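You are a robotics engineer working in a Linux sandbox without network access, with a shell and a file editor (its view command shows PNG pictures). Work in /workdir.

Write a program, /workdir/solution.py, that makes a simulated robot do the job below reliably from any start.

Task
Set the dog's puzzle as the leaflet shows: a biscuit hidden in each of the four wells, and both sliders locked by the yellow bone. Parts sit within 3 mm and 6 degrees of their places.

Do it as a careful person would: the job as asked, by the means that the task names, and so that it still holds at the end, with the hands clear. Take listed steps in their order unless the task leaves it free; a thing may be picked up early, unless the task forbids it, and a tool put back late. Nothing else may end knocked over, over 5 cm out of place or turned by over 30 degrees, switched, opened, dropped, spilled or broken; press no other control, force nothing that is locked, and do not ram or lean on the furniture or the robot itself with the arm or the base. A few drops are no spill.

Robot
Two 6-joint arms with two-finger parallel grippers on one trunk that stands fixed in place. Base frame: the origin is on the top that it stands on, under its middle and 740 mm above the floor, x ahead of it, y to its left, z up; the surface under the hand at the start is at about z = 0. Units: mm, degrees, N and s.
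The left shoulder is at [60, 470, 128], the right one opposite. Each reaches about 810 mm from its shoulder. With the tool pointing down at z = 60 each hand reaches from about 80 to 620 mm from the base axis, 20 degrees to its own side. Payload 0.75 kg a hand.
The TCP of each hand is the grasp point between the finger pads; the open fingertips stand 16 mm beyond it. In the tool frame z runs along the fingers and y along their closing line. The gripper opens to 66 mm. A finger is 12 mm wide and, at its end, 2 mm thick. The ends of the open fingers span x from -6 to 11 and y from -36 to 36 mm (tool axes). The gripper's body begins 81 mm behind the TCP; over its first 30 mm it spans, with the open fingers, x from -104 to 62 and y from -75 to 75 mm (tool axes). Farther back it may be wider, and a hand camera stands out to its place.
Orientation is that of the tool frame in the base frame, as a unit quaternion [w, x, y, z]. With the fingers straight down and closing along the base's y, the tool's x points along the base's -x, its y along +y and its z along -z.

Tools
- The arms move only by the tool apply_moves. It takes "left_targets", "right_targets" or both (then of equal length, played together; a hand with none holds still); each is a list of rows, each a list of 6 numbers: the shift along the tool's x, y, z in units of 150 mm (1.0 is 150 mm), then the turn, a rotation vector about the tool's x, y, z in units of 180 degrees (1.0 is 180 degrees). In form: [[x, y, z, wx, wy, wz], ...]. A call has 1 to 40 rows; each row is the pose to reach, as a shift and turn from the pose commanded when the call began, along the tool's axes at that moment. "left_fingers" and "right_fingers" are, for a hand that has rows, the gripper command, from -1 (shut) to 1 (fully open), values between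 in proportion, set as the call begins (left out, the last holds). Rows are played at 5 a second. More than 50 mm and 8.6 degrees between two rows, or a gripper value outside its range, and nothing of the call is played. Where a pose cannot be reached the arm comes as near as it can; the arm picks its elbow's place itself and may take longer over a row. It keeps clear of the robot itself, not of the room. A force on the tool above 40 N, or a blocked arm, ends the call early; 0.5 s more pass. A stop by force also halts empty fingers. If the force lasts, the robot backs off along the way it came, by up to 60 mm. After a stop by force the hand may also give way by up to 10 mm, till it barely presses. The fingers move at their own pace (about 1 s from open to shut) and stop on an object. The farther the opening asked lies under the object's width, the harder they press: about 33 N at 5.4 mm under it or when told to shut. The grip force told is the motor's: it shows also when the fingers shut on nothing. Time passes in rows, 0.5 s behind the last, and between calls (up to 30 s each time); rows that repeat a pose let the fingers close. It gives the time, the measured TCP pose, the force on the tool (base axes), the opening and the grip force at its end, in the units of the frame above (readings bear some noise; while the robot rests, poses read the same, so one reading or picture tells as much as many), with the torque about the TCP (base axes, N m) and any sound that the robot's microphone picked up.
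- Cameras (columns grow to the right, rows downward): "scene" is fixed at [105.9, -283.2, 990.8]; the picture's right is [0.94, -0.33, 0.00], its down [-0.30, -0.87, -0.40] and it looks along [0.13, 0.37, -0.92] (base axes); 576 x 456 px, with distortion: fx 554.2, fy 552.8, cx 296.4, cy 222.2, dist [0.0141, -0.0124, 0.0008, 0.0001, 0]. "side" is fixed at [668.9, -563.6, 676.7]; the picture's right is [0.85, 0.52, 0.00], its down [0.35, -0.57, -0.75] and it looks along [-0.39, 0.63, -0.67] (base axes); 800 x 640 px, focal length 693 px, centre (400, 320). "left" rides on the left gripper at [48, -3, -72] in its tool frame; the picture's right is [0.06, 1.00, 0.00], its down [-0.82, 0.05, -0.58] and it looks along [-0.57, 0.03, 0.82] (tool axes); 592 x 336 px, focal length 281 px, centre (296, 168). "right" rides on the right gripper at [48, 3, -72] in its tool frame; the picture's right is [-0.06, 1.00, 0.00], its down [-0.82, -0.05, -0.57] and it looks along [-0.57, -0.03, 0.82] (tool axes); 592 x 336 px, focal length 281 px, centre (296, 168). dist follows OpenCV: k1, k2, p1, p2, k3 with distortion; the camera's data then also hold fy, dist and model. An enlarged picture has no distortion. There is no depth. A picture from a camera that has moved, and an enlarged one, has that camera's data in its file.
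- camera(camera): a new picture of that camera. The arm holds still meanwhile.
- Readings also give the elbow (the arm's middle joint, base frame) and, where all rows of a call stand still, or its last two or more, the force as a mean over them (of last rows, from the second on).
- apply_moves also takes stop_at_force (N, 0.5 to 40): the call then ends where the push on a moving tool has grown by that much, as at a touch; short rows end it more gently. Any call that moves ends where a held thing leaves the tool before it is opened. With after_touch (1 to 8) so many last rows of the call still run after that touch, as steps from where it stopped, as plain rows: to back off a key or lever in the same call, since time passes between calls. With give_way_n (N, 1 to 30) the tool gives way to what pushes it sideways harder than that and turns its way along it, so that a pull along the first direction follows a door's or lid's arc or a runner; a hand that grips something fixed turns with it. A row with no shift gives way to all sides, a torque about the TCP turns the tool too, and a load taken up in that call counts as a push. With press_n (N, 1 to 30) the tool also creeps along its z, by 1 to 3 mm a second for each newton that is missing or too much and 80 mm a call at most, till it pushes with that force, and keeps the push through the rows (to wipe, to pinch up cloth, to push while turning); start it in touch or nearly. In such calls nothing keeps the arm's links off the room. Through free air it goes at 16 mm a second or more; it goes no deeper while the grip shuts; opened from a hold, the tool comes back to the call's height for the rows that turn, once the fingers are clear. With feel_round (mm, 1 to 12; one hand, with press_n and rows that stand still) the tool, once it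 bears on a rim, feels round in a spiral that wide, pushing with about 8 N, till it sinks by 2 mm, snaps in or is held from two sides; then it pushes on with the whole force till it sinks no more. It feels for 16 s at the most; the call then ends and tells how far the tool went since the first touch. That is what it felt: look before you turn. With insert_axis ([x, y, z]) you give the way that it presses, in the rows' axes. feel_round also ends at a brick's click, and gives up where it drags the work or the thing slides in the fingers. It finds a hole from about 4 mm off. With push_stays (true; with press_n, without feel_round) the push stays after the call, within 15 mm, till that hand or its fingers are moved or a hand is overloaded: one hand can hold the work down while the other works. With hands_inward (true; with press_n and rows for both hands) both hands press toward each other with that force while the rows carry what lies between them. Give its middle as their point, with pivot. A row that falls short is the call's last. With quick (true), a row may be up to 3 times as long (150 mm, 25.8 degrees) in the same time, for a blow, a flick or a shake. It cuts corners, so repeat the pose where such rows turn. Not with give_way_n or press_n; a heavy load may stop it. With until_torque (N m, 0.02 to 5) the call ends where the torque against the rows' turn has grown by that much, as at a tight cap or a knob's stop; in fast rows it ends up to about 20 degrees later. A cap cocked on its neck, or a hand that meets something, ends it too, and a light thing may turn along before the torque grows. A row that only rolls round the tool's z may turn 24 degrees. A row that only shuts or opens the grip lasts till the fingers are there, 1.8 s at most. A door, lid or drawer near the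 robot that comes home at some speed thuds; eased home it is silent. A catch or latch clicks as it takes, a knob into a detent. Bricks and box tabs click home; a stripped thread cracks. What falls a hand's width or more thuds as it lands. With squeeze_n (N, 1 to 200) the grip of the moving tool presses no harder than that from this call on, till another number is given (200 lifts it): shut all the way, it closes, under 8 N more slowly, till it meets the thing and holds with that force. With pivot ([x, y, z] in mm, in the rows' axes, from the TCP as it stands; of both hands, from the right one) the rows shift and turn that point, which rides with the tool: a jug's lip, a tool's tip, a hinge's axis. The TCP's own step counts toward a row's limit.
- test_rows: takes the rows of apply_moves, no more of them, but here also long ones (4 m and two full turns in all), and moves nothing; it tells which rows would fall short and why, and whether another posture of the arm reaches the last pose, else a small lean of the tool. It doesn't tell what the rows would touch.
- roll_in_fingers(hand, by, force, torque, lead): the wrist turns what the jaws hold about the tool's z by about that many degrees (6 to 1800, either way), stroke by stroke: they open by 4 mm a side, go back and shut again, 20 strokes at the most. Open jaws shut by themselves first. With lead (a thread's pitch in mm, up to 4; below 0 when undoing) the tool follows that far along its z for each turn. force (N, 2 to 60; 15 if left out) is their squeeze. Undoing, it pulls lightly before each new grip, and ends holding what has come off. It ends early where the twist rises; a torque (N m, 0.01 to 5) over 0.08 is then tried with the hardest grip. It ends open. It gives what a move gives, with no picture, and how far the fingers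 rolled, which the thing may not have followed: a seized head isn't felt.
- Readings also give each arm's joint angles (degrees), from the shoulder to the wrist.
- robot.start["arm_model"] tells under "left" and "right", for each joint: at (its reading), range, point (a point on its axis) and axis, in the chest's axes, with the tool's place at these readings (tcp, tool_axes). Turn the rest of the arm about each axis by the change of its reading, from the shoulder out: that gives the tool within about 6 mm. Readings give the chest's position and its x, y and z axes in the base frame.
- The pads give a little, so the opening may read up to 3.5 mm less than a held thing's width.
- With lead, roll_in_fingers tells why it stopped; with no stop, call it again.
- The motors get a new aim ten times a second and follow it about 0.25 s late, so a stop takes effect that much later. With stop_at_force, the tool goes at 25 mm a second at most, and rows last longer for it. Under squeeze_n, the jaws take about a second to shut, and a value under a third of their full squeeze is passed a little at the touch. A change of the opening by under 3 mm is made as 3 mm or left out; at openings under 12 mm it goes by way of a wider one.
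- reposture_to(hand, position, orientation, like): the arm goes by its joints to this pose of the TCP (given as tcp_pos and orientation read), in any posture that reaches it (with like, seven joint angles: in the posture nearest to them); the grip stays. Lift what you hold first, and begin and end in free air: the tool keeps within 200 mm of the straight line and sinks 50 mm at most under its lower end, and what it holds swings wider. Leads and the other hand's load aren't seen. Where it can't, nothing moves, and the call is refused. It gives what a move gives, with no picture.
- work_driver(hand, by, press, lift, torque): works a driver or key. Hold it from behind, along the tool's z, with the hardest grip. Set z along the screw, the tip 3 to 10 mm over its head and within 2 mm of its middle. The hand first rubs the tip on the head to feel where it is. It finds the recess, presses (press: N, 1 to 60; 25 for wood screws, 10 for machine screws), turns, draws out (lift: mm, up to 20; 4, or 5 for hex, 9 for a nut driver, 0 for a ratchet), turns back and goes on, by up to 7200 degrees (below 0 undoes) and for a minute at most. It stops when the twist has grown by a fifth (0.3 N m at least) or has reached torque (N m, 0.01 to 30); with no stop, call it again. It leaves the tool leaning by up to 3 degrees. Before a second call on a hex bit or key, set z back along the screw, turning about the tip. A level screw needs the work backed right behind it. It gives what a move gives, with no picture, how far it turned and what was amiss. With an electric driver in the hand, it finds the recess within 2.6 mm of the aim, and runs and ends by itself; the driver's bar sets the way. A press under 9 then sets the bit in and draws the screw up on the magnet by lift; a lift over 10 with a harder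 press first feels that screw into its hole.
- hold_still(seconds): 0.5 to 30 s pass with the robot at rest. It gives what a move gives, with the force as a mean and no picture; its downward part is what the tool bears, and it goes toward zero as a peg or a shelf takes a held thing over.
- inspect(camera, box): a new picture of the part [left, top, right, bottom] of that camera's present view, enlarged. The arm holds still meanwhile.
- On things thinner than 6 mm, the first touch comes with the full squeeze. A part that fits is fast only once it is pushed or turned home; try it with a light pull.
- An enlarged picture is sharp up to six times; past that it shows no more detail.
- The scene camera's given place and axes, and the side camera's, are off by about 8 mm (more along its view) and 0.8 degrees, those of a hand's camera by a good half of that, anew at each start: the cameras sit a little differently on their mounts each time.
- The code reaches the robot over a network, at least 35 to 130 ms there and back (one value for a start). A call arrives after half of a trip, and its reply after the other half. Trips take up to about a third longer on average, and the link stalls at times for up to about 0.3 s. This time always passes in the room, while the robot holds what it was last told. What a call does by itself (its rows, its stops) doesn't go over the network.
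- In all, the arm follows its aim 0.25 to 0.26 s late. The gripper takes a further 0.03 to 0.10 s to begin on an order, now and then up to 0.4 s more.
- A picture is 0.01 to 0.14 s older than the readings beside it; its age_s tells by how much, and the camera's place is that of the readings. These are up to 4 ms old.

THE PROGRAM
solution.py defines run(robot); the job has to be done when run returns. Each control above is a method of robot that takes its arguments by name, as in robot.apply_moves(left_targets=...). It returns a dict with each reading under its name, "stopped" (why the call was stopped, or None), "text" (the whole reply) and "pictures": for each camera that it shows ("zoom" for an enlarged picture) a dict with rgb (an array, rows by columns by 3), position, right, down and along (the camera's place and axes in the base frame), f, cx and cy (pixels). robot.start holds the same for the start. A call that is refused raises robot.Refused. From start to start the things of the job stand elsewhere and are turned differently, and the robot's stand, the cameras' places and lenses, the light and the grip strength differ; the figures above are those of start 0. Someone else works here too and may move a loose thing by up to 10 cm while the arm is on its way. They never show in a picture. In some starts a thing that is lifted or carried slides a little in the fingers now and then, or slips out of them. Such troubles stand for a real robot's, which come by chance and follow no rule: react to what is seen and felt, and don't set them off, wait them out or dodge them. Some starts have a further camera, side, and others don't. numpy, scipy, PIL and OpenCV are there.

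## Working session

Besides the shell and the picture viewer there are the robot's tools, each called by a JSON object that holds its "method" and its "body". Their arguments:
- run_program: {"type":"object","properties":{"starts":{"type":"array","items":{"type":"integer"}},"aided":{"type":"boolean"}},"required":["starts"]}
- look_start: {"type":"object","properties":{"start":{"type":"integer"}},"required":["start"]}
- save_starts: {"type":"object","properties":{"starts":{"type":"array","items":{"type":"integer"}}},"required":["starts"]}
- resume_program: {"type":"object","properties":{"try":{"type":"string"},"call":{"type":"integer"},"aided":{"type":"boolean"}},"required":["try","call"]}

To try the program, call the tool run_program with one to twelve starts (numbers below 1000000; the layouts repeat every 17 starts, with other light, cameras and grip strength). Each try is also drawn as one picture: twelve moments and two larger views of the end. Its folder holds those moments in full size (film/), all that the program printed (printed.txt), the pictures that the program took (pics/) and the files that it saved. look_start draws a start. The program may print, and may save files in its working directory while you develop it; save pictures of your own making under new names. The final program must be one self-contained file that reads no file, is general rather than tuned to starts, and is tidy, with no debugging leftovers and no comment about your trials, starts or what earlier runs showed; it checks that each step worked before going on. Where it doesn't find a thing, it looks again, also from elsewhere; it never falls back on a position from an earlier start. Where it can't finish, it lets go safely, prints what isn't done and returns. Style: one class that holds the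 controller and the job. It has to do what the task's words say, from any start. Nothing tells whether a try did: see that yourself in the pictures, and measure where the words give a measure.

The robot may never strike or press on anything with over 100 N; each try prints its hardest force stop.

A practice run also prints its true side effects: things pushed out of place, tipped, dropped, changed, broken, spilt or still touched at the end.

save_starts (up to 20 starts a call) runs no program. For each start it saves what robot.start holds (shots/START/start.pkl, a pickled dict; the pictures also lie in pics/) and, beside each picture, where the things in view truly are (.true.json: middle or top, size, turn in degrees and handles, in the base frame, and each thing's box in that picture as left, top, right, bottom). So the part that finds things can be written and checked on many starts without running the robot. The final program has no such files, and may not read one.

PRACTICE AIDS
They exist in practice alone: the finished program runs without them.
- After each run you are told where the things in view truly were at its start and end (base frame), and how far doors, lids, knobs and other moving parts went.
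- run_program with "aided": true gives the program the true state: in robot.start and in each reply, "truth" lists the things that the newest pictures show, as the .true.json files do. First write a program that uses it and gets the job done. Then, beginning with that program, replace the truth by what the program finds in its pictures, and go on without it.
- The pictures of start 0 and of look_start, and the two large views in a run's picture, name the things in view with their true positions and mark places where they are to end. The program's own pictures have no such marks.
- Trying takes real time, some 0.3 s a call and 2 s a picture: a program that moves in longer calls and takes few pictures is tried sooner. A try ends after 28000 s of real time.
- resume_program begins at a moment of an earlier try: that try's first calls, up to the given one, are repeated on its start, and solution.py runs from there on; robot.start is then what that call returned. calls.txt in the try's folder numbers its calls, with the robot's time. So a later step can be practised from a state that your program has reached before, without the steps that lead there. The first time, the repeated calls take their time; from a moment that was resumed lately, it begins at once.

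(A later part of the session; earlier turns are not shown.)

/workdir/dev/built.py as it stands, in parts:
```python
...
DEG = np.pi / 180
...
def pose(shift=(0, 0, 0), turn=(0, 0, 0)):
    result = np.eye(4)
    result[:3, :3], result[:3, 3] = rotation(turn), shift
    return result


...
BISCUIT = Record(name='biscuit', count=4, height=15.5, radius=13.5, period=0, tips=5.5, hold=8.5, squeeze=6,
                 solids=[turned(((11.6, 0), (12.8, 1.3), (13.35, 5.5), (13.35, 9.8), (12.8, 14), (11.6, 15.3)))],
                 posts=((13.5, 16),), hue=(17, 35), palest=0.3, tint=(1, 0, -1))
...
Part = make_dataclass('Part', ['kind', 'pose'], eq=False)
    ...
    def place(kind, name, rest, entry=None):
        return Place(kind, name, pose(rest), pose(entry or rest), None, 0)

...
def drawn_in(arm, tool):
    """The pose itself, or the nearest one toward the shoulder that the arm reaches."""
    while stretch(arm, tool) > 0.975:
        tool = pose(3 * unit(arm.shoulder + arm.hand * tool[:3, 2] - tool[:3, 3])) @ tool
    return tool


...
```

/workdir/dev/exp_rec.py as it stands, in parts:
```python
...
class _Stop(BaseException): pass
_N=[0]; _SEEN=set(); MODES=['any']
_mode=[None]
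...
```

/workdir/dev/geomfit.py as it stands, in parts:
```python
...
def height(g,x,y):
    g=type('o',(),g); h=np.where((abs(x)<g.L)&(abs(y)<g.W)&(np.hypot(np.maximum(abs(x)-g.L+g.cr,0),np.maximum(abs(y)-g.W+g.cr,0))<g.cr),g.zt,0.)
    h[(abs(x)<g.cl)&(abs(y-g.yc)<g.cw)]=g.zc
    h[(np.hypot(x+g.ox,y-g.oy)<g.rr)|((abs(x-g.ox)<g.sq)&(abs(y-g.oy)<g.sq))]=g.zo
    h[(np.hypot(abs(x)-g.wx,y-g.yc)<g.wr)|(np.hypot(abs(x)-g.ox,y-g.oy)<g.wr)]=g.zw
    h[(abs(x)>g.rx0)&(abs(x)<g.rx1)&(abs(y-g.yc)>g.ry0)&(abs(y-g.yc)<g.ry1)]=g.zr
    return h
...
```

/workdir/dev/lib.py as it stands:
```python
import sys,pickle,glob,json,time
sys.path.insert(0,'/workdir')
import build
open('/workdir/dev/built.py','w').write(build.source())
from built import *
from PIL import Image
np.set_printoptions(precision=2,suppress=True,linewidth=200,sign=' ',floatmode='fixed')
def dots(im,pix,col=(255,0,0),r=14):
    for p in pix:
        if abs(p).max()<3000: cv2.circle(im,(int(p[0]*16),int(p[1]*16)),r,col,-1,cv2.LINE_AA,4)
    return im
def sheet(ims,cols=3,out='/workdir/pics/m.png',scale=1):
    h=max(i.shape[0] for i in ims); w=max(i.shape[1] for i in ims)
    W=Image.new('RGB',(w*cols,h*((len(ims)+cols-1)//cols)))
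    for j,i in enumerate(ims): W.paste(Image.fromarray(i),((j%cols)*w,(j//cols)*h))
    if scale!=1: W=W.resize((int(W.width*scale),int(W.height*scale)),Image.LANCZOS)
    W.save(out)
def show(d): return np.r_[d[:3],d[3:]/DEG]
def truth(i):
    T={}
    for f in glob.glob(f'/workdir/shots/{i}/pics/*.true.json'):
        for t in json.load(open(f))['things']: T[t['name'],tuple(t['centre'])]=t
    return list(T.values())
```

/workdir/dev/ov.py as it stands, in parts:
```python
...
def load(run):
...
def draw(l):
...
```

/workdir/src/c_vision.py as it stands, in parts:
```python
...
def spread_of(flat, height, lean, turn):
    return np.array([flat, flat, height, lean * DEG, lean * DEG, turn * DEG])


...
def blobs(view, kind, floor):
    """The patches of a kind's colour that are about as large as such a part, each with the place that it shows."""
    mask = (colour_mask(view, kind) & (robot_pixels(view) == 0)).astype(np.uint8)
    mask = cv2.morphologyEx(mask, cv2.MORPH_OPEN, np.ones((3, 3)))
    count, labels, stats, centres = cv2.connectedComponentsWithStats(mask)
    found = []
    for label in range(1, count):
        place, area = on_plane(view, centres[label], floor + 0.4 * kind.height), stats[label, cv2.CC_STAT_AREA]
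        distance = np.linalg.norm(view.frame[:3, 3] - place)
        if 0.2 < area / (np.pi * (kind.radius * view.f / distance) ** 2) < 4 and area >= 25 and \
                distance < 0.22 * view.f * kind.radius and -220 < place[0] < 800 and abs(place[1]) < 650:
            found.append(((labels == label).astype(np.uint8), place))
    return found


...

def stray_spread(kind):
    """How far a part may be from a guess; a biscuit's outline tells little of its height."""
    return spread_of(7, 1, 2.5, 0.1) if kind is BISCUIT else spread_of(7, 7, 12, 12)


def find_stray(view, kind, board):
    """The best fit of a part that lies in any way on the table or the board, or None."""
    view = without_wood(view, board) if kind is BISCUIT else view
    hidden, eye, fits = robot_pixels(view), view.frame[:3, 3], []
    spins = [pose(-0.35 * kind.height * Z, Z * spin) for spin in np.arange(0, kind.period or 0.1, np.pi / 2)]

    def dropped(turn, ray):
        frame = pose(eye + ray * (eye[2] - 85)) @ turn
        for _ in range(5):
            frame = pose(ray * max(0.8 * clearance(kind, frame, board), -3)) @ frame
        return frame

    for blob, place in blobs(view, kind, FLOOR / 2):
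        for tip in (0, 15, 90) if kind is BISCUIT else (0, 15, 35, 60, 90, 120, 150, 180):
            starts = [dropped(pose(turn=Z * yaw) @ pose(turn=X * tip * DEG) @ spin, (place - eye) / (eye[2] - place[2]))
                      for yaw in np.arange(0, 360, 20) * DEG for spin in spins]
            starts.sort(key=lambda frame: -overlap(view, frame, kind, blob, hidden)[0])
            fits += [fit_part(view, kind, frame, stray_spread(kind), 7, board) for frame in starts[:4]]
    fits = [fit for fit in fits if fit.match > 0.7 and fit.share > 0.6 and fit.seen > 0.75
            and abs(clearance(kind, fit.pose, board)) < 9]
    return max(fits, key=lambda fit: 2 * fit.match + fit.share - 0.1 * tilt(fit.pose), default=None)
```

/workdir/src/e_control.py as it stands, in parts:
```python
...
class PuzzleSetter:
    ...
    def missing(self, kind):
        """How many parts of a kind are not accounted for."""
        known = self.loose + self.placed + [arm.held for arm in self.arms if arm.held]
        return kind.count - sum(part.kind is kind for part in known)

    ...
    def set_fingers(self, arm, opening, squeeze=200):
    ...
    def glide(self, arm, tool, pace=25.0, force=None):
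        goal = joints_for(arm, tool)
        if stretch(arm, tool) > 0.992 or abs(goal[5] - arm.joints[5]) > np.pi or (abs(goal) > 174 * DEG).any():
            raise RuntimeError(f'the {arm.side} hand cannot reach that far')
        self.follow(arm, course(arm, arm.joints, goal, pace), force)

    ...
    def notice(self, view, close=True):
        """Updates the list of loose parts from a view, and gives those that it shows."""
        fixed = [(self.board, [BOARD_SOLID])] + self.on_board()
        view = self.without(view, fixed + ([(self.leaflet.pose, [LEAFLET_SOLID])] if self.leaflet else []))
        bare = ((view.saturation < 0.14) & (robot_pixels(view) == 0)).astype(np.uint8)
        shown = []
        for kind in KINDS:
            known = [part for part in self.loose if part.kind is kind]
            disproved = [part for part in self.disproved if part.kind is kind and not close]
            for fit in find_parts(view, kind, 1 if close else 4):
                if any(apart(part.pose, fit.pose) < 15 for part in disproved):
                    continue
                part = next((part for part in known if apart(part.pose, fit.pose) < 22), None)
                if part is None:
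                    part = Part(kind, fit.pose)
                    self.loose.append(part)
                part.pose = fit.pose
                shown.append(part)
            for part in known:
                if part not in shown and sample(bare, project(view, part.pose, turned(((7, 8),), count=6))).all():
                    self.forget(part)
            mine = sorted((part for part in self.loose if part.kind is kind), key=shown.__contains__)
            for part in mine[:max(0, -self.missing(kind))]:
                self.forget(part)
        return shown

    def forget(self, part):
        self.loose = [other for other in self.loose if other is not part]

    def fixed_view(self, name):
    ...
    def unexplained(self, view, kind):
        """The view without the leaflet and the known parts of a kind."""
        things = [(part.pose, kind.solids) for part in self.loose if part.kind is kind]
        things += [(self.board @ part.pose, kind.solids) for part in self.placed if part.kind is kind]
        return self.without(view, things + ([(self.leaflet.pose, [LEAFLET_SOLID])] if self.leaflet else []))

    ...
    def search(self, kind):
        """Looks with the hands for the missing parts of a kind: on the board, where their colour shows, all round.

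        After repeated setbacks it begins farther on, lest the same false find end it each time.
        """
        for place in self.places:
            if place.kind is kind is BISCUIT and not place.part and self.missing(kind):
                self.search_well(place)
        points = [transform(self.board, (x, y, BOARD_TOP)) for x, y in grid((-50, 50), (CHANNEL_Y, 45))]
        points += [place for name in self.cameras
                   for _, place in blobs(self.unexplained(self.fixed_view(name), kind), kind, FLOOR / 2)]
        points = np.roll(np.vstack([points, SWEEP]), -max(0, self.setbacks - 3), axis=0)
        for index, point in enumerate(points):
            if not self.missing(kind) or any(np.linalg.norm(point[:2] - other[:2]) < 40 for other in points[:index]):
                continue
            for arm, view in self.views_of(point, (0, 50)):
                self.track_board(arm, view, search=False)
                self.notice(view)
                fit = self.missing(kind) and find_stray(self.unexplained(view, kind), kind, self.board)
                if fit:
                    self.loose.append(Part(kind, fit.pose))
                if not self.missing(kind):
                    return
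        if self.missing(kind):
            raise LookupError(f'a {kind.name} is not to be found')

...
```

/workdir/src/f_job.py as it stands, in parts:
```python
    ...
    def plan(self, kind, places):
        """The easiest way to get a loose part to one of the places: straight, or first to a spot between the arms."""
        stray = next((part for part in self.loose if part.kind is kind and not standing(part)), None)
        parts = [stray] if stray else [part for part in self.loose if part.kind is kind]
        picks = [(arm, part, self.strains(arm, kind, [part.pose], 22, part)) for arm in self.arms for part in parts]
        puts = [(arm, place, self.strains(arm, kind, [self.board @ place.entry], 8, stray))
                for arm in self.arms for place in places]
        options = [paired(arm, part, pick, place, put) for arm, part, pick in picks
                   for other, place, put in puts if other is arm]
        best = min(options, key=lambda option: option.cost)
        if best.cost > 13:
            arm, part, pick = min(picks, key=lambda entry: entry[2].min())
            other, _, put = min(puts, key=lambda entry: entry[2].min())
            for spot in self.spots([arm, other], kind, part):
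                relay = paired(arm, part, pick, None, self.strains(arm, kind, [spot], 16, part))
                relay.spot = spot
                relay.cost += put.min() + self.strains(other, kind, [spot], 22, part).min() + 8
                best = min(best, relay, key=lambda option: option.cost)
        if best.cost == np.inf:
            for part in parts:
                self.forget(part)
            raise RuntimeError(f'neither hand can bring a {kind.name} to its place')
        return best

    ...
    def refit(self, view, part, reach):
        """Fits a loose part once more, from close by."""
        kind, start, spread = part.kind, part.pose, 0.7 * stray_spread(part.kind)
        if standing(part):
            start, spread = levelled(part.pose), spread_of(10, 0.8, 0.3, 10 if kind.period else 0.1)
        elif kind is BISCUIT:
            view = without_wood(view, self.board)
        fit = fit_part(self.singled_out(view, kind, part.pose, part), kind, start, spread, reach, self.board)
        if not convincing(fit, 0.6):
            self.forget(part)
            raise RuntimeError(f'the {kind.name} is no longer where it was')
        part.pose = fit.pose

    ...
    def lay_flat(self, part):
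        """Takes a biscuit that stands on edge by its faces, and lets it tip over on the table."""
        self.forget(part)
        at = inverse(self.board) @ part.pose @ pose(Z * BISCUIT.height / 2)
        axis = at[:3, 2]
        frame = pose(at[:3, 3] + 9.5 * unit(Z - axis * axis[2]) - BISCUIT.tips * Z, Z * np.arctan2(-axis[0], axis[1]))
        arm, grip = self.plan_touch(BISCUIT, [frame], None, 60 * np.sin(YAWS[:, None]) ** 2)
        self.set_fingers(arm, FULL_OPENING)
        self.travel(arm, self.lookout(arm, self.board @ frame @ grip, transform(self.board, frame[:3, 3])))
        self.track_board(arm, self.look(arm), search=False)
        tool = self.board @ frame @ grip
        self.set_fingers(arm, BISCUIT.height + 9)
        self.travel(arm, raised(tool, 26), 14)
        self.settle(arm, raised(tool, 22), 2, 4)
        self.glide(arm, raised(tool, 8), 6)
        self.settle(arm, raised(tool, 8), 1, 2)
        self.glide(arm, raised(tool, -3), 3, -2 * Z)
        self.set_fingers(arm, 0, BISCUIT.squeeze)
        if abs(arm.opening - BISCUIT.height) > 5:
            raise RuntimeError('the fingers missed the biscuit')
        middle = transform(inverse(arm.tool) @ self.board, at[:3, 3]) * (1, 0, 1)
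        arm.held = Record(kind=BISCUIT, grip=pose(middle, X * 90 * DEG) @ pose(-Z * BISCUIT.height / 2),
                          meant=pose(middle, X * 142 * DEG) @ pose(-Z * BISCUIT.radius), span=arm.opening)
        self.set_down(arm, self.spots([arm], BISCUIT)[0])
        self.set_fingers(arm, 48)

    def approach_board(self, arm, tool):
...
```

{"method": "run_program", "body": {"starts": [137,138,139,140,141,142,143,144], "aided": true}}

```text
start 137: the program ran to its end; ended at 773 s after 547 calls; force stops 0; side effects: none; picture: runs/040_start137/film.png
truly, at the start (base frame, mm): dog puzzle board middle [352.0, 49.0, 21.0], turned 12.0 degrees; dog biscuit middle [307.0, -190.0, 8.0], turned 6.0 degrees; dog biscuit middle [252.0, -252.0, 8.0], turned -2.0 degrees; dog biscuit middle [-1.0, -146.0, 8.0], turned 12.0 degrees; dog biscuit middle [4.0, -205.0, 8.0], turned 139.0 degrees; blue slider middle [108.0, -156.0, 18.0], turned 151.0 degrees; blue slider middle [82.0, 304.0, 18.0], turned 2.0 degrees; yellow bone block middle [198.0, 274.0, 17.0], turned 87.0 degrees; red round cover middle [151.0, 90.0, 26.0], turned 155.0 degrees; green square cover middle [378.0, -195.0, 20.0], turned -8.0 degrees
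truly, at the end (base frame, mm): dog puzzle board middle [352.0, 49.0, 21.0], turned 12.0 degrees; dog biscuit middle [293.0, 84.0, 17.0], turned -33.0 degrees; dog biscuit middle [305.0, -2.0, 17.0], turned -96.0 degrees; dog biscuit middle [416.0, 20.0, 17.0], turned -35.0 degrees; dog biscuit middle [382.0, 281.0, 13.0], turned 113.0 degrees; blue slider middle [108.0, -156.0, 18.0], turned 151.0 degrees; blue slider middle [82.0, 304.0, 18.0], turned 2.0 degrees; yellow bone block middle [198.0, 274.0, 17.0], turned 87.0 degrees; red round cover middle [151.0, 90.0, 26.0], turned 155.0 degrees; green square cover middle [378.0, -195.0, 20.0], turned -8.0 degrees
Setback: the biscuit has slipped out
Setback: the biscuit has slipped out
Setback: the biscuit under the round cover does not lie in its place
Setback: the biscuit has slipped out
Setback: the biscuit is not where it was
Setback: the biscuit is no longer where it was
Setback: the biscuit is not where it was
Setback: the biscuit has slipped out
Setback: the biscuit is not where it was
Setback: the biscuit is not where it was
Setback: the biscuit is not where it was
Setback: the biscuit is not where it was
Setback: the biscuit is not where it was
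Setback: the biscuit is not where it was
Not done: biscuit under the square cover, first slider, second slider, bone, round cover, square cover.
 547  772.7 END cpu 73

start 138: the program ran to its end; ended at 1639 s after 1035 calls; force stops 0; side effects: none; picture: runs/040_start138/film.png
truly, at the start (base frame, mm): dog puzzle board middle [350.0, 9.0, 21.0], turned 170.0 degrees; dog biscuit middle [374.0, -197.0, 8.0], turned -108.0 degrees; dog biscuit middle [214.0, -271.0, 8.0], turned 128.0 degrees; dog biscuit middle [157.0, -223.0, 8.0], turned 46.0 degrees; dog biscuit middle [4.0, -251.0, 8.0], turned 93.0 degrees; blue slider middle [47.0, -135.0, 18.0], turned -99.0 degrees; blue slider middle [-5.0, 225.0, 18.0], turned -141.0 degrees; yellow bone block middle [352.0, 239.0, 17.0], turned -126.0 degrees; red round cover middle [135.0, -29.0, 26.0], turned 115.0 degrees; green square cover middle [219.0, -164.0, 20.0], turned 78.0 degrees
truly, at the end (base frame, mm): dog puzzle board middle [349.0, 8.0, 21.0], turned 170.0 degrees; dog biscuit middle [290.0, -27.0, 17.0], turned 150.0 degrees; dog biscuit middle [392.0, -47.0, 17.0], turned -42.0 degrees; dog biscuit middle [173.0, -161.0, 8.0], turned 43.0 degrees; dog biscuit middle [285.0, -25.0, 38.0], turned -163.0 degrees; blue slider middle [47.0, -135.0, 18.0], turned -99.0 degrees; blue slider middle [-5.0, 225.0, 18.0], turned -141.0 degrees; yellow bone block middle [352.0, 239.0, 17.0], turned -126.0 degrees; red round cover middle [135.0, -29.0, 26.0], turned 116.0 degrees; green square cover middle [219.0, -164.0, 20.0], turned 78.0 degrees
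Setback: the biscuit has slipped out
Setback: the biscuit has slipped out
Setback: the biscuit is not where it was
Setback: the biscuit is no longer where it was
Setback: the biscuit has slipped out
Setback: neither hand can bring a biscuit to its place
Setback: neither hand can bring a biscuit to its place
Setback: neither hand can bring a biscuit to its place
Setback: the biscuit is no longer where it was
Setback: neither hand can bring a biscuit to its place
Setback: the biscuit is no longer where it was
Setback: neither hand can bring a biscuit to its place
Setback: neither hand can bring a biscuit to its place
Not done: biscuit under the first slider, biscuit under the second slider, first slider, second slider, bone, round cover, square cover.
1035 1638.7 END cpu 141

start 139: the program ran to its end; ended at 615 s after 422 calls; force stops 0; side effects: none; picture: runs/040_start139/film.png
truly, at the start (base frame, mm): dog puzzle board middle [193.0, 9.0, 21.0], turned 164.0 degrees; dog biscuit middle [121.0, 205.0, 8.0], turned 95.0 degrees; dog biscuit middle [125.0, 264.0, 8.0], turned -52.0 degrees; dog biscuit middle [229.0, 206.0, 8.0], turned 66.0 degrees; dog biscuit middle [208.0, 302.0, 8.0], turned 133.0 degrees; blue slider middle [306.0, 243.0, 18.0], turned 1.0 degrees; blue slider middle [251.0, -254.0, 18.0], turned -129.0 degrees; yellow bone block middle [284.0, -352.0, 17.0], turned 164.0 degrees; red round cover middle [405.0, -160.0, 26.0], turned 14.0 degrees; green square cover middle [347.0, 386.0, 20.0], turned 133.0 degrees; leaflet middle [563.0, 181.0, 133.0], turned -71.0 degrees
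truly, at the end (base frame, mm): dog puzzle board middle [193.0, 9.0, 21.0], turned 164.0 degrees; dog biscuit middle [231.0, -49.0, 17.0], turned -150.0 degrees; dog biscuit middle [131.0, -22.0, 17.0], turned -153.0 degrees; dog biscuit middle [151.0, 64.0, 17.0], turned 127.0 degrees; dog biscuit middle [257.0, 33.0, 17.0], turned -91.0 degrees; blue slider middle [306.0, 243.0, 18.0], turned 1.0 degrees; blue slider middle [251.0, -254.0, 18.0], turned -129.0 degrees; yellow bone block middle [284.0, -352.0, 17.0], turned 164.0 degrees; red round cover middle [405.0, -160.0, 26.0], turned 14.0 degrees; green square cover middle [347.0, 386.0, 20.0], turned 133.0 degrees
Setback: the biscuit is no longer where it was
Setback: the biscuit has slipped out
Setback: the biscuit has slipped out
Setback: the biscuit has slipped out
Setback: the biscuit has slipped out
 422  614.7 END cpu 41

start 140: the program ran to its end; ended at 881 s after 597 calls; force stops 0; side effects: none; picture: runs/040_start140/film.png
truly, at the start (base frame, mm): dog puzzle board middle [213.0, -97.0, 21.0], turned -180.0 degrees; dog biscuit middle [355.0, 61.0, 8.0], turned 12.0 degrees; dog biscuit middle [285.0, 185.0, 8.0], turned 50.0 degrees; dog biscuit middle [432.0, 24.0, 8.0], turned -33.0 degrees; dog biscuit middle [388.0, 210.0, 8.0], turned -165.0 degrees; blue slider middle [463.0, 124.0, 18.0], turned -3.0 degrees; blue slider middle [340.0, -245.0, 18.0], turned 166.0 degrees; yellow bone block middle [132.0, -323.0, 17.0], turned -28.0 degrees; red round cover middle [242.0, -277.0, 26.0], turned 33.0 degrees; green square cover middle [316.0, 308.0, 20.0], turned -15.0 degrees; leaflet middle [631.0, -97.0, 133.0], turned -90.0 degrees
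truly, at the end (base frame, mm): dog puzzle board middle [213.0, -97.0, 21.0], turned -180.0 degrees; dog biscuit middle [268.0, -57.0, 17.0], turned -36.0 degrees; dog biscuit middle [157.0, -57.0, 17.0], turned 6.0 degrees; dog biscuit middle [194.0, -757.0, 13.0], turned -90.0 degrees; dog biscuit middle [59.0, -11.0, 8.0], turned 163.0 degrees; blue slider middle [463.0, 124.0, 18.0], turned -3.0 degrees; blue slider middle [340.0, -245.0, 18.0], turned 166.0 degrees; yellow bone block middle [132.0, -323.0, 17.0], turned -28.0 degrees; red round cover middle [242.0, -277.0, 26.0], turned 33.0 degrees; green square cover middle [316.0, 308.0, 20.0], turned -15.0 degrees
Setback: the biscuit has slipped out
Setback: the biscuit has slipped out
Setback: the biscuit has slipped out
Setback: a biscuit is not to be found
Setback: a biscuit is not to be found
Not done: biscuit under the round cover, biscuit under the square cover, first slider, second slider, bone, round cover, square cover.
 597  881.2 END cpu 50

start 141: the program ran to its end; ended at 649 s after 415 calls; force stops 0; side effects: none; picture: runs/040_start141/film.png
truly, at the start (base frame, mm): dog puzzle board middle [245.0, 10.0, 21.0], turned 137.0 degrees; dog biscuit middle [234.0, 221.0, 8.0], turned -103.0 degrees; dog biscuit middle [253.0, 272.0, 8.0], turned -14.0 degrees; dog biscuit middle [315.0, 250.0, 8.0], turned -86.0 degrees; dog biscuit middle [373.0, 280.0, 8.0], turned 67.0 degrees; blue slider middle [477.0, 101.0, 18.0], turned 114.0 degrees; blue slider middle [299.0, -316.0, 18.0], turned 159.0 degrees; yellow bone block middle [198.0, -230.0, 17.0], turned 177.0 degrees; red round cover middle [479.0, -200.0, 26.0], turned 169.0 degrees; green square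 cover middle [468.0, 314.0, 20.0], turned -37.0 degrees; leaflet middle [662.0, 50.0, 133.0], turned -82.0 degrees
truly, at the end (base frame, mm): dog puzzle board middle [245.0, 10.0, 21.0], turned 137.0 degrees; dog biscuit middle [233.0, 76.0, 17.0], turned 62.0 degrees; dog biscuit middle [250.0, -59.0, 17.0], turned 71.0 degrees; dog biscuit middle [175.0, 12.0, 17.0], turned -44.0 degrees; dog biscuit middle [313.0, 2.0, 17.0], turned 167.0 degrees; blue slider middle [477.0, 101.0, 18.0], turned 114.0 degrees; blue slider middle [299.0, -316.0, 18.0], turned 159.0 degrees; yellow bone block middle [198.0, -230.0, 17.0], turned 177.0 degrees; red round cover middle [479.0, -200.0, 26.0], turned 169.0 degrees; green square cover middle [468.0, 314.0, 20.0], turned -37.0 degrees
Setback: the biscuit has slipped out
Setback: the biscuit has slipped out
Setback: the biscuit has slipped out
Setback: the biscuit is not where it was
Setback: the biscuit is no longer where it was
Setback: the biscuit has slipped out
 415  648.6 END cpu 41

start 142: the program ran to its end; ended at 740 s after 474 calls; force stops 0; side effects: none; picture: runs/040_start142/film.png
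truly, at the start (base frame, mm): dog puzzle board middle [235.0, -41.0, 21.0], turned 28.0 degrees; dog biscuit middle [186.0, 129.0, 8.0], turned -64.0 degrees; dog biscuit middle [148.0, 284.0, 8.0], turned -57.0 degrees; dog biscuit middle [321.0, 209.0, 8.0], turned 60.0 degrees; dog biscuit middle [291.0, 309.0, 8.0], turned 67.0 degrees; blue slider middle [438.0, 224.0, 18.0], turned 110.0 degrees; blue slider middle [304.0, -372.0, 18.0], turned 136.0 degrees; yellow bone block middle [493.0, -245.0, 17.0], turned 25.0 degrees; red round cover middle [210.0, -317.0, 26.0], turned -109.0 degrees; green square cover middle [359.0, 300.0, 20.0], turned -30.0 degrees; leaflet middle [640.0, 60.0, 133.0], turned -96.0 degrees
truly, at the end (base frame, mm): dog puzzle board middle [235.0, -41.0, 21.0], turned 28.0 degrees; dog biscuit middle [259.0, 25.0, 17.0], turned -173.0 degrees; dog biscuit middle [205.0, -102.0, 17.0], turned 108.0 degrees; dog biscuit middle [167.0, -25.0, 17.0], turned 72.0 degrees; dog biscuit middle [302.0, -51.0, 17.0], turned 135.0 degrees; blue slider middle [438.0, 224.0, 18.0], turned 110.0 degrees; blue slider middle [304.0, -372.0, 18.0], turned 136.0 degrees; yellow bone block middle [493.0, -245.0, 17.0], turned 25.0 degrees; red round cover middle [210.0, -317.0, 26.0], turned -109.0 degrees; green square cover middle [359.0, 300.0, 20.0], turned -30.0 degrees
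Setback: the biscuit is no longer where it was
Setback: the biscuit has slipped out
Setback: the biscuit has slipped out
Setback: the biscuit has slipped out
Setback: the biscuit is not where it was
Setback: the biscuit is not where it was
Setback: the biscuit is not where it was
Setback: the biscuit under the second slider does not lie in its place
 474  739.8 END cpu 54

start 143: the program ran to its end; ended at 984 s after 644 calls; force stops 0; side effects: none; picture: runs/040_start143/film.png
truly, at the start (base frame, mm): dog puzzle board middle [308.0, -64.0, 21.0], turned -180.0 degrees; dog biscuit middle [265.0, 106.0, 8.0], turned -91.0 degrees; dog biscuit middle [206.0, 140.0, 8.0], turned 158.0 degrees; dog biscuit middle [258.0, 166.0, 8.0], turned -132.0 degrees; dog biscuit middle [198.0, 251.0, 8.0], turned 165.0 degrees; blue slider middle [418.0, 126.0, 18.0], turned -173.0 degrees; blue slider middle [283.0, -294.0, 18.0], turned -17.0 degrees; yellow bone block middle [160.0, -241.0, 17.0], turned 74.0 degrees; red round cover middle [380.0, -206.0, 26.0], turned 110.0 degrees; green square cover middle [304.0, 319.0, 20.0], turned 172.0 degrees; leaflet middle [586.0, -112.0, 133.0], turned -97.0 degrees
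truly, at the end (base frame, mm): dog puzzle board middle [308.0, -64.0, 21.0], turned -180.0 degrees; dog biscuit middle [357.0, -112.0, 35.0], turned 134.0 degrees; dog biscuit middle [250.0, -25.0, 17.0], turned 76.0 degrees; dog biscuit middle [254.0, -111.0, 17.0], turned -167.0 degrees; blue slider middle [418.0, 126.0, 18.0], turned -173.0 degrees; blue slider middle [283.0, -294.0, 18.0], turned -17.0 degrees; yellow bone block middle [160.0, -241.0, 17.0], turned 74.0 degrees; red round cover middle [380.0, -206.0, 26.0], turned 110.0 degrees; green square cover middle [304.0, 319.0, 20.0], turned 172.0 degrees
Setback: the biscuit has slipped out
Setback: the biscuit has slipped out
Setback: the biscuit has slipped out
Setback: the biscuit has slipped out
Setback: a biscuit is not to be found
Setback: a biscuit is not to be found
Not done: biscuit under the first slider, biscuit under the second slider, biscuit under the round cover, biscuit under the square cover, first slider, second slider, bone, round cover, square cover.
 644  983.9 END cpu 62

start 144: the program ran to its end; ended at 1379 s after 900 calls; force stops 0; side effects: none; picture: runs/040_start144/film.png
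truly, at the start (base frame, mm): dog puzzle board middle [219.0, 12.0, 21.0], turned -11.0 degrees; dog biscuit middle [234.0, 201.0, 8.0], turned 77.0 degrees; dog biscuit middle [251.0, 265.0, 8.0], turned -53.0 degrees; dog biscuit middle [325.0, 179.0, 8.0], turned 2.0 degrees; dog biscuit middle [332.0, 294.0, 8.0], turned 102.0 degrees; blue slider middle [462.0, 129.0, 18.0], turned -60.0 degrees; blue slider middle [325.0, -422.0, 18.0], turned -52.0 degrees; yellow bone block middle [292.0, -294.0, 17.0], turned 104.0 degrees; red round cover middle [209.0, -146.0, 26.0], turned 95.0 degrees; green square cover middle [494.0, 214.0, 20.0], turned -106.0 degrees; leaflet middle [632.0, -152.0, 133.0], turned -104.0 degrees
truly, at the end (base frame, mm): dog puzzle board middle [219.0, 12.0, 21.0], turned -11.0 degrees; dog biscuit middle [158.0, -17.0, 17.0], turned -25.0 degrees; dog biscuit middle [279.0, 47.0, 17.0], turned -101.0 degrees; dog biscuit middle [178.0, 68.0, 17.0], turned -45.0 degrees; dog biscuit middle [266.0, -36.0, 17.0], turned -78.0 degrees; blue slider middle [462.0, 129.0, 18.0], turned -60.0 degrees; blue slider middle [325.0, -422.0, 18.0], turned -52.0 degrees; yellow bone block middle [292.0, -294.0, 17.0], turned 104.0 degrees; red round cover middle [209.0, -147.0, 26.0], turned 95.0 degrees; green square cover middle [494.0, 214.0, 20.0], turned -106.0 degrees
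Setback: the biscuit has slipped out
Setback: the biscuit has slipped out
Setback: the biscuit is no longer where it was
Setback: the biscuit is no longer where it was
Setback: the fingers missed the biscuit
Setback: the biscuit is no longer where it was
Setback: the biscuit is no longer where it was
Setback: the biscuit has slipped out
Setback: the biscuit is no longer where it was
Setback: the left hand was stopped: stopped in row 7 (left hand): the held thing left the tool; the commanded pose is now the measured one
Setback: the biscuit has slipped out
Setback: the biscuit is not where it was
Setback: the biscuit is not where it was
Setback: the biscuit is not where it was
Setback: the biscuit is not where it was
Setback: the fingers missed the biscuit
Setback: the biscuit is not where it was
 900 1379.2 END cpu 125
```

```bash
cd /workdir; for r in $(ls runs | cut -c1-3 | sort -u | tail -22); do n=$(ls -d runs/${r}_* | wc -l); e=$(cat runs/${r}_*/trace.txt 2>/dev/null | grep -c -E 'NOTE DROP|NOTE fell'); echo "$r n=$n induced=$e :" $(grep -H -E 'slipped|left the tool|shifted in' runs/${r}_*/printed.txt | sed -E 's/runs\/[0-9]+_start//; s/\/printed.txt:Setback://; s/: stopped in row.*the held/ held/' | cut -c1-60 | head -5 | tr '\n' ';'); done
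```

```text
019 n=6 induced=12 : 0 the biscuit has slipped out;1 the biscuit has slipped out;1 the slider has slipped out;1 the bone has slipped out;2 the biscuit has slipped out;
020 n=12 induced=0 :
021 n=1 induced=0 :
022 n=1 induced=0 :
023 n=12 induced=0 :
024 n=8 induced=8 : 0 the biscuit has slipped out;1 the biscuit has slipped out;2 the biscuit has slipped out;3 the biscuit has slipped out;4 the biscuit has slipped out;
025 n=12 induced=0 :
026 n=12 induced=0 :
027 n=12 induced=12 : 1 the slider has slipped out;11 the slider has slipped out;12 the biscuit has slipped out;13 the biscuit has slipped out;14 the biscuit has slipped out;
028 n=12 induced=0 :
029 n=3 induced=0 :
030 n=4 induced=0 :
031 n=1 induced=0 :
032 n=12 induced=0 :
033 n=12 induced=0 : 95 the left hand was stopped held thing left the tool; the c;
034 n=12 induced=0 :
035 n=8 induced=0 :
036 n=12 induced=0 :
037 n=12 induced=0 :
038 n=12 induced=48 :
039 n=8 induced=21 : 130 the biscuit has slipped out;130 the biscuit has slipped out;131 the biscuit has slipped out;131 the biscuit has slipped out;131 the biscuit has slipped out;
040 n=8 induced=30 : 137 the biscuit has slipped out;137 the biscuit has slipped out;137 the biscuit has slipped out;137 the biscuit has slipped out;138 the biscuit has slipped out;
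```

```bash
cd /workdir; for s in 137 144 142; do d=runs/040_start$s; echo == $d; grep -E 'NOTE|SETBACK|BISC|PLAN' $d/trace.txt | grep -v -E 'NOTE search|NOTE centr|NOTE well.*False|stray biscuit None' | cut -c1-150 | tail -42; done
```

```text
== runs/040_start137
  74  109.4 PLAN biscuit right [254 -254] -> [-56 -40]  yaw 30 lean -10 cost 3.3
 106  147.3 PLAN biscuit right [311 -193] -> [-52 46]  yaw 45 lean 20 cost 6.1
 122  172.7 NOTE DROP [-74.7 -25.6 65.0] 30
 125  175.0 SETBACK in check_grip : the biscuit has slipped out 
 130  181.6 PLAN biscuit left [240 -49] -> [-52 46]  yaw 0 lean 10 cost 6.2
 172  237.3 SETBACK in inspect : the biscuit under the round cover does not lie in its place 
 187  258.0 NOTE lay_flat [-53.9 48.3 22.3] tilt 90 true [0.7 -0.2 -0.3] tilt 90 yaw 0
 200  281.2 SETBACK in check_grip : the biscuit has tipped in the fingers 
 205  287.9 NOTE laid
 205  287.9 PLAN biscuit left [395 283] -> [-52 46]  yaw 300 lean 0 cost 1.6
 237  330.7 PLAN biscuit right [342 -109] -> [56 -40]  yaw 45 lean 20 cost 8.6
 256  365.0 NOTE DROP [29.3 -36.9 75.1] -30
 259  367.2 SETBACK in check_grip : the biscuit has slipped out 
 275  386.6 PLAN biscuit right [0 -149] -> [56 -40]  yaw 135 lean 20 cost 9.4
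 344  475.8 PLAN biscuit right [599 -143] -> [52 46]  yaw 30 lean 30 cost 12.7
 347  479.5 SETBACK in pick : the biscuit is not where it was 
 362  499.1 NOTE stray biscuit ('[375.4 17.1 31.2]', 'tilt 16 share 0.87 match 0.71 hug 0.92') true [3.3 1.0 -2.7] tilt 0 yaw -0
 362  499.1 PLAN biscuit left [375 17] -> [52 46]  yaw 285 lean 0 cost 5.8
 365  505.1 SETBACK in pick : the biscuit is no longer where it was 
 377  522.0 PLAN biscuit right [598 -145] -> [52 46]  yaw 30 lean 30 cost 14.2
 381  532.0 SETBACK in pick : the biscuit is not where it was 
 393  548.1 NOTE stray biscuit ('[376.6 17.5 32.2]', 'tilt 17 share 0.84 match 0.73 hug 0.87') true [1.8 0.7 -3.2] tilt 0 yaw -0
 393  548.1 PLAN biscuit left [377 17] -> [52 46]  yaw 60 lean 10 cost 7.5
 413  573.9 NOTE DROP [159.6 -5.7 73.7] 20
 416  576.2 SETBACK in check_grip : the biscuit has slipped out 
 421  582.5 PLAN biscuit left [496 55] -> [52 46]  yaw 180 lean -10 cost 16.7
 424  596.1 SETBACK in pick : the biscuit is not where it was 
 436  615.4 NOTE stray biscuit ('[496.2 54.3 9.5]', 'tilt 91 share 1.00 match 0.71 hug 0.76') true [3.8 5.6 -4.3] tilt 90 yaw -0
 436  615.4 NOTE lay_flat [146.1 -17.2 9.2] tilt 91 true [-2.4 1.0 3.8] tilt 90 yaw -0
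 455  642.7 SETBACK in check_grip : the biscuit has tipped in the fingers 
 461  650.6 NOTE laid
 461  650.6 PLAN biscuit left [399 287] -> [52 46]  yaw 195 lean 0 cost 3.4
 466  661.1 SETBACK in pick : the biscuit is not where it was 
 470  665.2 PLAN biscuit left [380 275] -> [52 46]  yaw 330 lean 0 cost 2.4
 473  672.5 SETBACK in pick : the biscuit is not where it was 
 488  691.6 PLAN biscuit left [388 285] -> [52 46]  yaw 345 lean 0 cost 2.8
 491  695.0 SETBACK in pick : the biscuit is not where it was 
 506  713.5 PLAN biscuit left [385 285] -> [52 46]  yaw 0 lean 0 cost 3.2
 509  716.7 SETBACK in pick : the biscuit is not where it was 
 540  759.6 PLAN biscuit left [387 290] -> [52 46]  yaw 45 lean 0 cost 3.1
 544  768.5 SETBACK in pick : the biscuit is not where it was 
 547  772.7 BISC [-1.1 -0.1 0.0] tilt 0 yaw -0 | [1.1 -1.7 0.0] tilt 0 yaw -0 | [1.6 0.5 0.0] tilt 0 yaw 0 | [4.6 -87.7 0.0] tilt 0 yaw -0
== runs/040_start144
 284  426.1 NOTE stray biscuit ('[222.6 -2.4 42.2]', 'tilt 89 share 0.77 match 0.82 hug 0.85') true [-0.4 4.5 -5.4] tilt 0 yaw -0
 284  426.1 NOTE lay_flat [3.4 -6.7 42.5] tilt 89 true [-1.5 -3.1 2.5] tilt 0 yaw -0
 300  451.8 SETBACK in lay_flat : the fingers missed the biscuit 
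 397  605.4 NOTE stray biscuit ('[224.9 3.5 36.0]', 'tilt 2 share 0.84 match 0.91 hug 1.00') true [0.2 -1.7 1.4] tilt 0 yaw -0
 397  605.4 PLAN biscuit left [225 3] -> [52 46]  yaw 45 lean 0 cost 5.4
 401  615.8 SETBACK in pick : the biscuit is no longer where it was 
 456  703.2 NOTE stray biscuit ('[224.8 1.2 36.4]', 'tilt 1 share 0.85 match 0.93 hug 1.00') true [0.0 -0.2 0.7] tilt 0 yaw -0
 456  703.2 PLAN biscuit right [225 1] -> [-56 -40]  yaw 345 lean 0 cost 4.7
 511  769.9 PLAN biscuit left [340 295] -> [52 46]  yaw 315 lean 0 cost 1.6
 517  781.5 SETBACK in pick : the biscuit is no longer where it was 
 522  787.0 PLAN biscuit left [251 171] -> [52 46]  yaw 345 lean 0 cost 1.7
 538  816.7 NOTE DROP [60.0 -14.3 72.5] 20
 541  819.1 SETBACK in check_grip : the biscuit has slipped out 
 561  857.9 NOTE stray biscuit ('[290.4 3.2 42.4]', 'tilt 17 share 0.87 match 0.88 hug 0.96') true [1.6 0.1 -2.9] tilt 16 yaw 0
 561  857.9 PLAN biscuit left [290 3] -> [52 46]  yaw 270 lean 0 cost 3.5
 564  863.6 SETBACK in pick : the biscuit is no longer where it was 
 583  900.1 NOTE stray biscuit ('[290.7 2.7 42.2]', 'tilt 18 share 0.82 match 0.87 hug 0.99') true [1.1 0.7 -2.5] tilt 16 yaw 0
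 583  900.1 PLAN biscuit left [291 3] -> [52 46]  yaw 270 lean 0 cost 3.9
 603  934.6 SETBACK in follow : the left hand was stopped: stopped in row 7 (left hand): the held thing left the tool; the commanded pose is now the m
 606  937.3 NOTE restated; lead [-0.1 -1.2 -0.0 0.0 -0.4 -0.1] moved [0.3 -1.9 -0.1 0.5 0.0 0.0]
 619  967.1 NOTE well square cover True true [0.2 -0.2 0.0] tilt 180 yaw -0
 621  967.1 PLAN biscuit left [288 283] -> [56 -40]  yaw 330 lean 10 cost 3.6
 637  991.4 NOTE DROP [-44.3 -116.0 60.1] 30
 640  993.8 SETBACK in check_grip : the biscuit has slipped out 
 671 1038.1 PLAN biscuit right [162 -92] -> [56 -40]  yaw 75 lean 10 cost 3.5
 674 1042.0 SETBACK in pick : the biscuit is not where it was 
 704 1083.7 PLAN biscuit right [162 -92] -> [56 -40]  yaw 75 lean 10 cost 4.1
 707 1087.6 SETBACK in pick : the biscuit is not where it was 
 737 1129.6 PLAN biscuit right [162 -92] -> [56 -40]  yaw 75 lean 10 cost 4.7
 740 1133.5 SETBACK in pick : the biscuit is not where it was 
 764 1167.8 PLAN biscuit right [162 -92] -> [56 -40]  yaw 75 lean 10 cost 5.5
 767 1171.8 SETBACK in pick : the biscuit is not where it was 
 785 1198.2 PLAN biscuit right [162 -92] -> [56 -40]  yaw 75 lean 20 cost 6.2
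 799 1217.2 SETBACK in pick : the fingers missed the biscuit 
 801 1220.1 PLAN biscuit right [168 -90] -> [56 -40]  yaw 75 lean 10 cost 4.0
 804 1224.0 SETBACK in pick : the biscuit is not where it was 
 827 1267.8 NOTE stray biscuit ('[162.0 -96.7 9.2]', 'tilt 95 share 1.00 match 0.96 hug 1.00') true [8.2 -1.3 -4.2] tilt 90 yaw 0
 827 1267.8 NOTE lay_flat [-33.5 -117.5 8.6] tilt 95 true [0.5 -1.0 4.4] tilt 90 yaw 0
 839 1288.9 SETBACK in check_grip : the biscuit has tipped in the fingers 
 845 1298.7 NOTE laid
 845 1298.7 PLAN biscuit right [393 -272] -> [56 -40]  yaw 345 lean 0 cost 2.8
 900 1379.2 BISC [1.2 -0.1 0.0] tilt 0 yaw -0 | [-0.2 1.8 0.0] tilt 180 yaw 0 | [1.1 1.1 0.0] tilt 0 yaw -0 | [0.2 -0.2 0.0] tilt 180 yaw -0
== runs/040_start142
  44   67.9 PLAN biscuit left [148 287] -> [52 46]  yaw 300 lean 0 cost 1.8
  49   78.2 SETBACK in pick : the biscuit is no longer where it was 
  54   84.2 PLAN biscuit left [322 213] -> [52 46]  yaw 15 lean 0 cost 2.0
  72  116.9 NOTE DROP [117.0 156.4 68.7] 30
  75  119.5 SETBACK in check_grip : the biscuit has slipped out 
  80  127.3 PLAN biscuit left [186 132] -> [52 46]  yaw 0 lean 0 cost 1.9
 105  164.9 PLAN biscuit left [115 227] -> [-52 46]  yaw 285 lean 0 cost 2.5
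 122  191.1 NOTE DROP [1.3 -25.4 64.5] -30
 125  193.6 SETBACK in check_grip : the biscuit has slipped out 
 153  235.6 NOTE stray biscuit ('[249.9 -81.9 29.7]', 'tilt 1 share 0.93 match 0.97 hug 1.00') true [-0.3 -0.1 -0.8] tilt 180 yaw 0
 153  235.6 PLAN biscuit right [250 -82] -> [-56 -40]  yaw 300 lean 0 cost 3.3
 195  292.3 PLAN biscuit left [291 313] -> [-52 46]  yaw 330 lean 0 cost 2.6
 218  331.0 NOTE DROP [60.9 7.8 71.9] 20
 221  333.4 SETBACK in check_grip : the biscuit has slipped out 
 243  367.3 PLAN biscuit left [337 176] -> [-52 46]  yaw 270 lean 0 cost 2.8
 286  432.6 PLAN biscuit left [342 62] -> [56 -40]  yaw 240 lean 20 cost 4.7
 290  443.5 SETBACK in pick : the biscuit is not where it was 
 305  467.1 PLAN biscuit left [342 62] -> [56 -40]  yaw 225 lean 10 cost 6.1
 309  478.6 SETBACK in pick : the biscuit is not where it was 
 324  502.4 PLAN biscuit left [343 62] -> [56 -40]  yaw 225 lean 20 cost 6.9
 328  514.2 SETBACK in pick : the biscuit is not where it was 
 349  547.0 NOTE stray biscuit ('[315.4 24.0 50.2]', 'tilt 91 share 1.00 match 0.95 hug 1.00') true [-8.5 -0.3 -8.0] tilt 90 yaw -0
 349  547.0 NOTE lay_flat [94.7 17.0 49.9] tilt 91 true [-0.8 -0.2 0.1] tilt 90 yaw -0
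 361  569.0 SETBACK in check_grip : the biscuit has tipped in the fingers 
 365  576.2 NOTE laid
 365  576.2 PLAN biscuit right [391 -271] -> [56 -40]  yaw 285 lean 0 cost 2.2
 387  613.5 NOTE DROP [72.1 -72.8 54.5] 30
 405  637.6 SETBACK in inspect : the biscuit under the second slider does not lie in its place 
 420  659.9 NOTE stray biscuit ('[330.4 -69.3 41.8]', 'tilt 2 share 1.00 match 0.95 hug 1.00') true [-1.0 -0.5 0.5] tilt 0 yaw -0
 420  659.9 PLAN biscuit right [330 -69] -> [56 -40]  yaw 105 lean -10 cost 4.1
 474  739.8 BISC [0.4 0.2 0.0] tilt 180 yaw -0 | [-1.0 -0.3 0.0] tilt 0 yaw -0 | [-0.5 0.1 0.0] tilt 180 yaw -0 | [0.2 1.0 0.0] tilt 0 yaw 0
```

```bash
cd /workdir/dev; python3 - <<'E'
from ov import *
L,m=load('040_start137'); ks=[k for k in sorted(L) if 436<=k<=474]; print(ks)
sheet([draw(L[k]) for k in ks[:6]],3,scale=0.75)
E
awk '$1>=436 && $1<=466' ../runs/040_start137/trace.txt | cut -c1-150 | grep -v boardfit
```

```text
[436, 439, 455, 466, 473]
 436  615.4     board True [-0.1 0.2 0.0 0.0 -0.1 -0.0]
 436  615.4 NOTE stray biscuit ('[496.2 54.3 9.5]', 'tilt 91 share 1.00 match 0.71 hug 0.76') true [3.8 5.6 -4.3] tilt 90 yaw -0
 436  615.4 NOTE lay_flat [146.1 -17.2 9.2] tilt 91 true [-2.4 1.0 3.8] tilt 90 yaw -0
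 438  619.5       travel 36 miss [-0.8 5.0 -6.6] low 70 stretch 0.84
 439  619.5     board True [-0.6 -0.5 0.3 0.0 -0.1 0.1]
 441  623.9       travel 14 miss [-2.3 -1.7 -0.2] low 46 stretch 0.90
 444  627.5     settle None 3 calls miss [-1.3 0.1 -0.2] [-0.1 0.1 0.1]
 445  628.9       glide 6 miss [-0.1 1.1 0.8] stretch 0.89
 449  633.5     settle None 4 calls miss [-0.2 0.8 -0.8] [0.2 0.2 0.2]
 453  639.4       glide 18 miss [-0.6 1.6 -11.3] stretch 0.91
 454  642.7       travel 28 miss [1.9 -0.9 2.5] low 74 stretch 0.82
 455  642.7       fitbis 1 share 0.49 n 26
 455  642.7       fitbis 42 share 0.95 n 52
 455  642.7 SETBACK in check_grip : the biscuit has tipped in the fingers 
 456  645.3       glide 12 miss [1.0 1.3 -0.1] stretch 0.80
 457  646.8     stage miss [1.4 1.7 0.9]
 461  650.6 NOTE laid
 461  650.6 PLAN biscuit left [399 287] -> [52 46]  yaw 195 lean 0 cost 3.4
 464  658.7       glide 18 miss [0.9 3.3 -0.7] stretch 0.81
 465  661.1       travel 36 miss [1.6 0.3 4.6] low 86 stretch 0.67
 466  661.1 SETBACK in pick : the biscuit is not where it was 
```

View /workdir/pics/m.png

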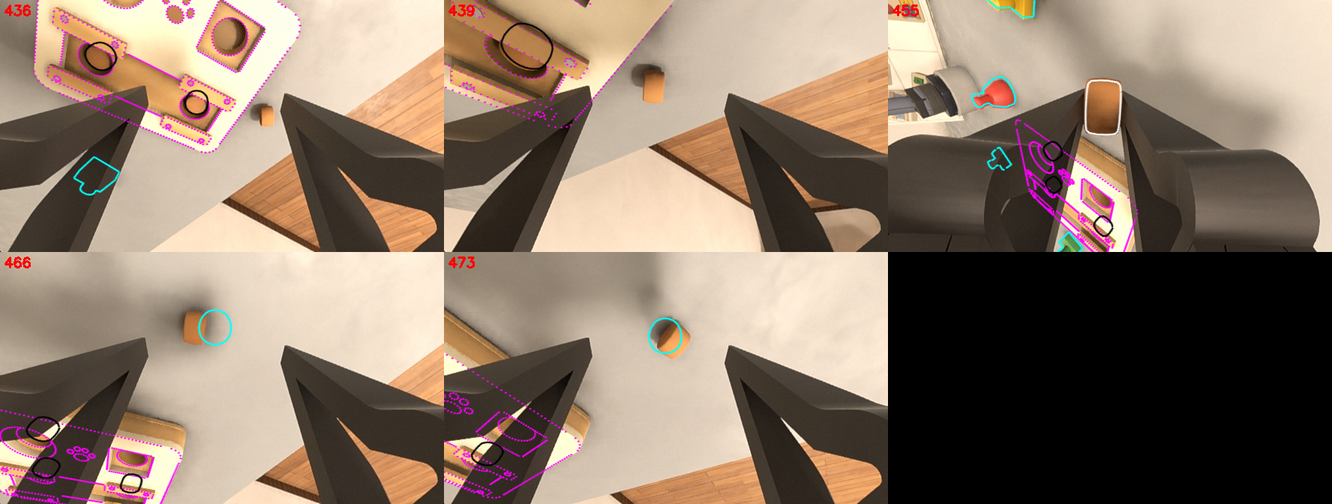

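```bash
cd /workdir; python3 - <<'E'
p='src/c_vision.py'; s=open(p).read()
s=s.replace('-220 < place[0] < 800','-160 < place[0] < 800')
s=s.replace('''def stray_spread(kind):
    """How far a part may be from a guess; a biscuit's outline tells little of its height."""
    return spread_of(7, 1, 2.5, 0.1) if kind is BISCUIT else spread_of(7, 7, 12, 12)
''','''def stray_spread(kind, frame):
    """How far a part may be from a guess at frame; a biscuit's outline tells little of its height."""
    upward = abs(frame[2, :3])
    return np.r_[7 - 6 * upward, (2.5 + 10 * upward) * (DEG, DEG, 0.001)] if kind is BISCUIT else spread_of(7, 7, 12, 12)
''')
s=s.replace('stray_spread(kind), 7, board)','stray_spread(kind, frame), 7, board)')
open(p,'w').write(s)

p='src/e_control.py'; s=open(p).read()
s=s.replace('''    def forget(self, part):
        self.loose = [other for other in self.loose if other is not part]
''','''    def notice_stray(self, view, kind):
        """Adds a missing part that a view shows tipped over or on the board to the loose ones."""
        fit = self.missing(kind) and find_stray(self.unexplained(view, kind), kind, self.board)
        if fit:
            self.loose.append(Part(kind, fit.pose))

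    def forget(self, part):
        self.loose = [other for other in self.loose if other is not part]

    def disprove(self, part):
        """Forgets a part; only a hand's camera is believed if it shows one there again."""
        self.forget(part)
        self.disproved.append(part)
''')
s=s.replace('''                fit = self.missing(kind) and find_stray(self.unexplained(view, kind), kind, self.board)
                if fit:
                    self.loose.append(Part(kind, fit.pose))
                if not''','''                self.notice_stray(view, kind)
                if not''')
open(p,'w').write(s)

p='src/f_job.py'; s=open(p).read()
s=s.replace('0.7 * stray_spread(part.kind)','0.7 * stray_spread(part.kind, part.pose)')
s=s.replace('''            for part in parts:
                self.forget(part)
            raise''','''            for part in parts:
                self.disprove(part)
            raise''')
s=s.replace('''            self.forget(part)
            self.disproved.append(part)
''','''            self.disprove(part)
            self.notice_stray(view, kind)
''')
s=s.replace('X * 142 * DEG','X * 140 * DEG')
s=s.replace('''        self.set_fingers(arm, 48)
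''','''        self.set_fingers(arm, 44)
        self.glide(arm, drawn_in(arm, arm.tool @ pose(-25 * Z)), 6)
''')
open(p,'w').write(s)
E
awk 'length>120' src/*.py
```

```text
    return np.r_[7 - 6 * upward, (2.5 + 10 * upward) * (DEG, DEG, 0.001)] if kind is BISCUIT else spread_of(7, 7, 12, 12)
```

```bash
cd /workdir; python3 - <<'E'
p='src/c_vision.py'; s=open(p).read()
s=s.replace('''    upward = abs(frame[2, :3])
    return np.r_[7 - 6 * upward, (2.5 + 10 * upward) * (DEG, DEG, 0.001)] if kind is BISCUIT else spread_of(7, 7, 12, 12)
''','''    if kind is not BISCUIT:
        return spread_of(7, 7, 12, 12)
    upward = abs(frame[2, :3])
    return np.r_[7 - 6 * upward, (2.5 + 10 * upward[:2]) * DEG, 0.1 * DEG]
''')
open(p,'w').write(s)
p='src/f_job.py'; s=open(p).read()
s=s.replace('''            self.disprove(part)
            self.notice_stray(view, kind)
''','''            self.disprove(part)
            if self.setbacks:
                self.notice_stray(view, kind)
''')
open(p,'w').write(s)
E
sed -i "s/MODES=\['any'\]/MODES=['any','any','well',None]/" dev/exp_rec.py; python3 build.py dev/debug.py dev/exp_rec.py; awk 'length>120' src/*.py
```

```text
2056 lines
```

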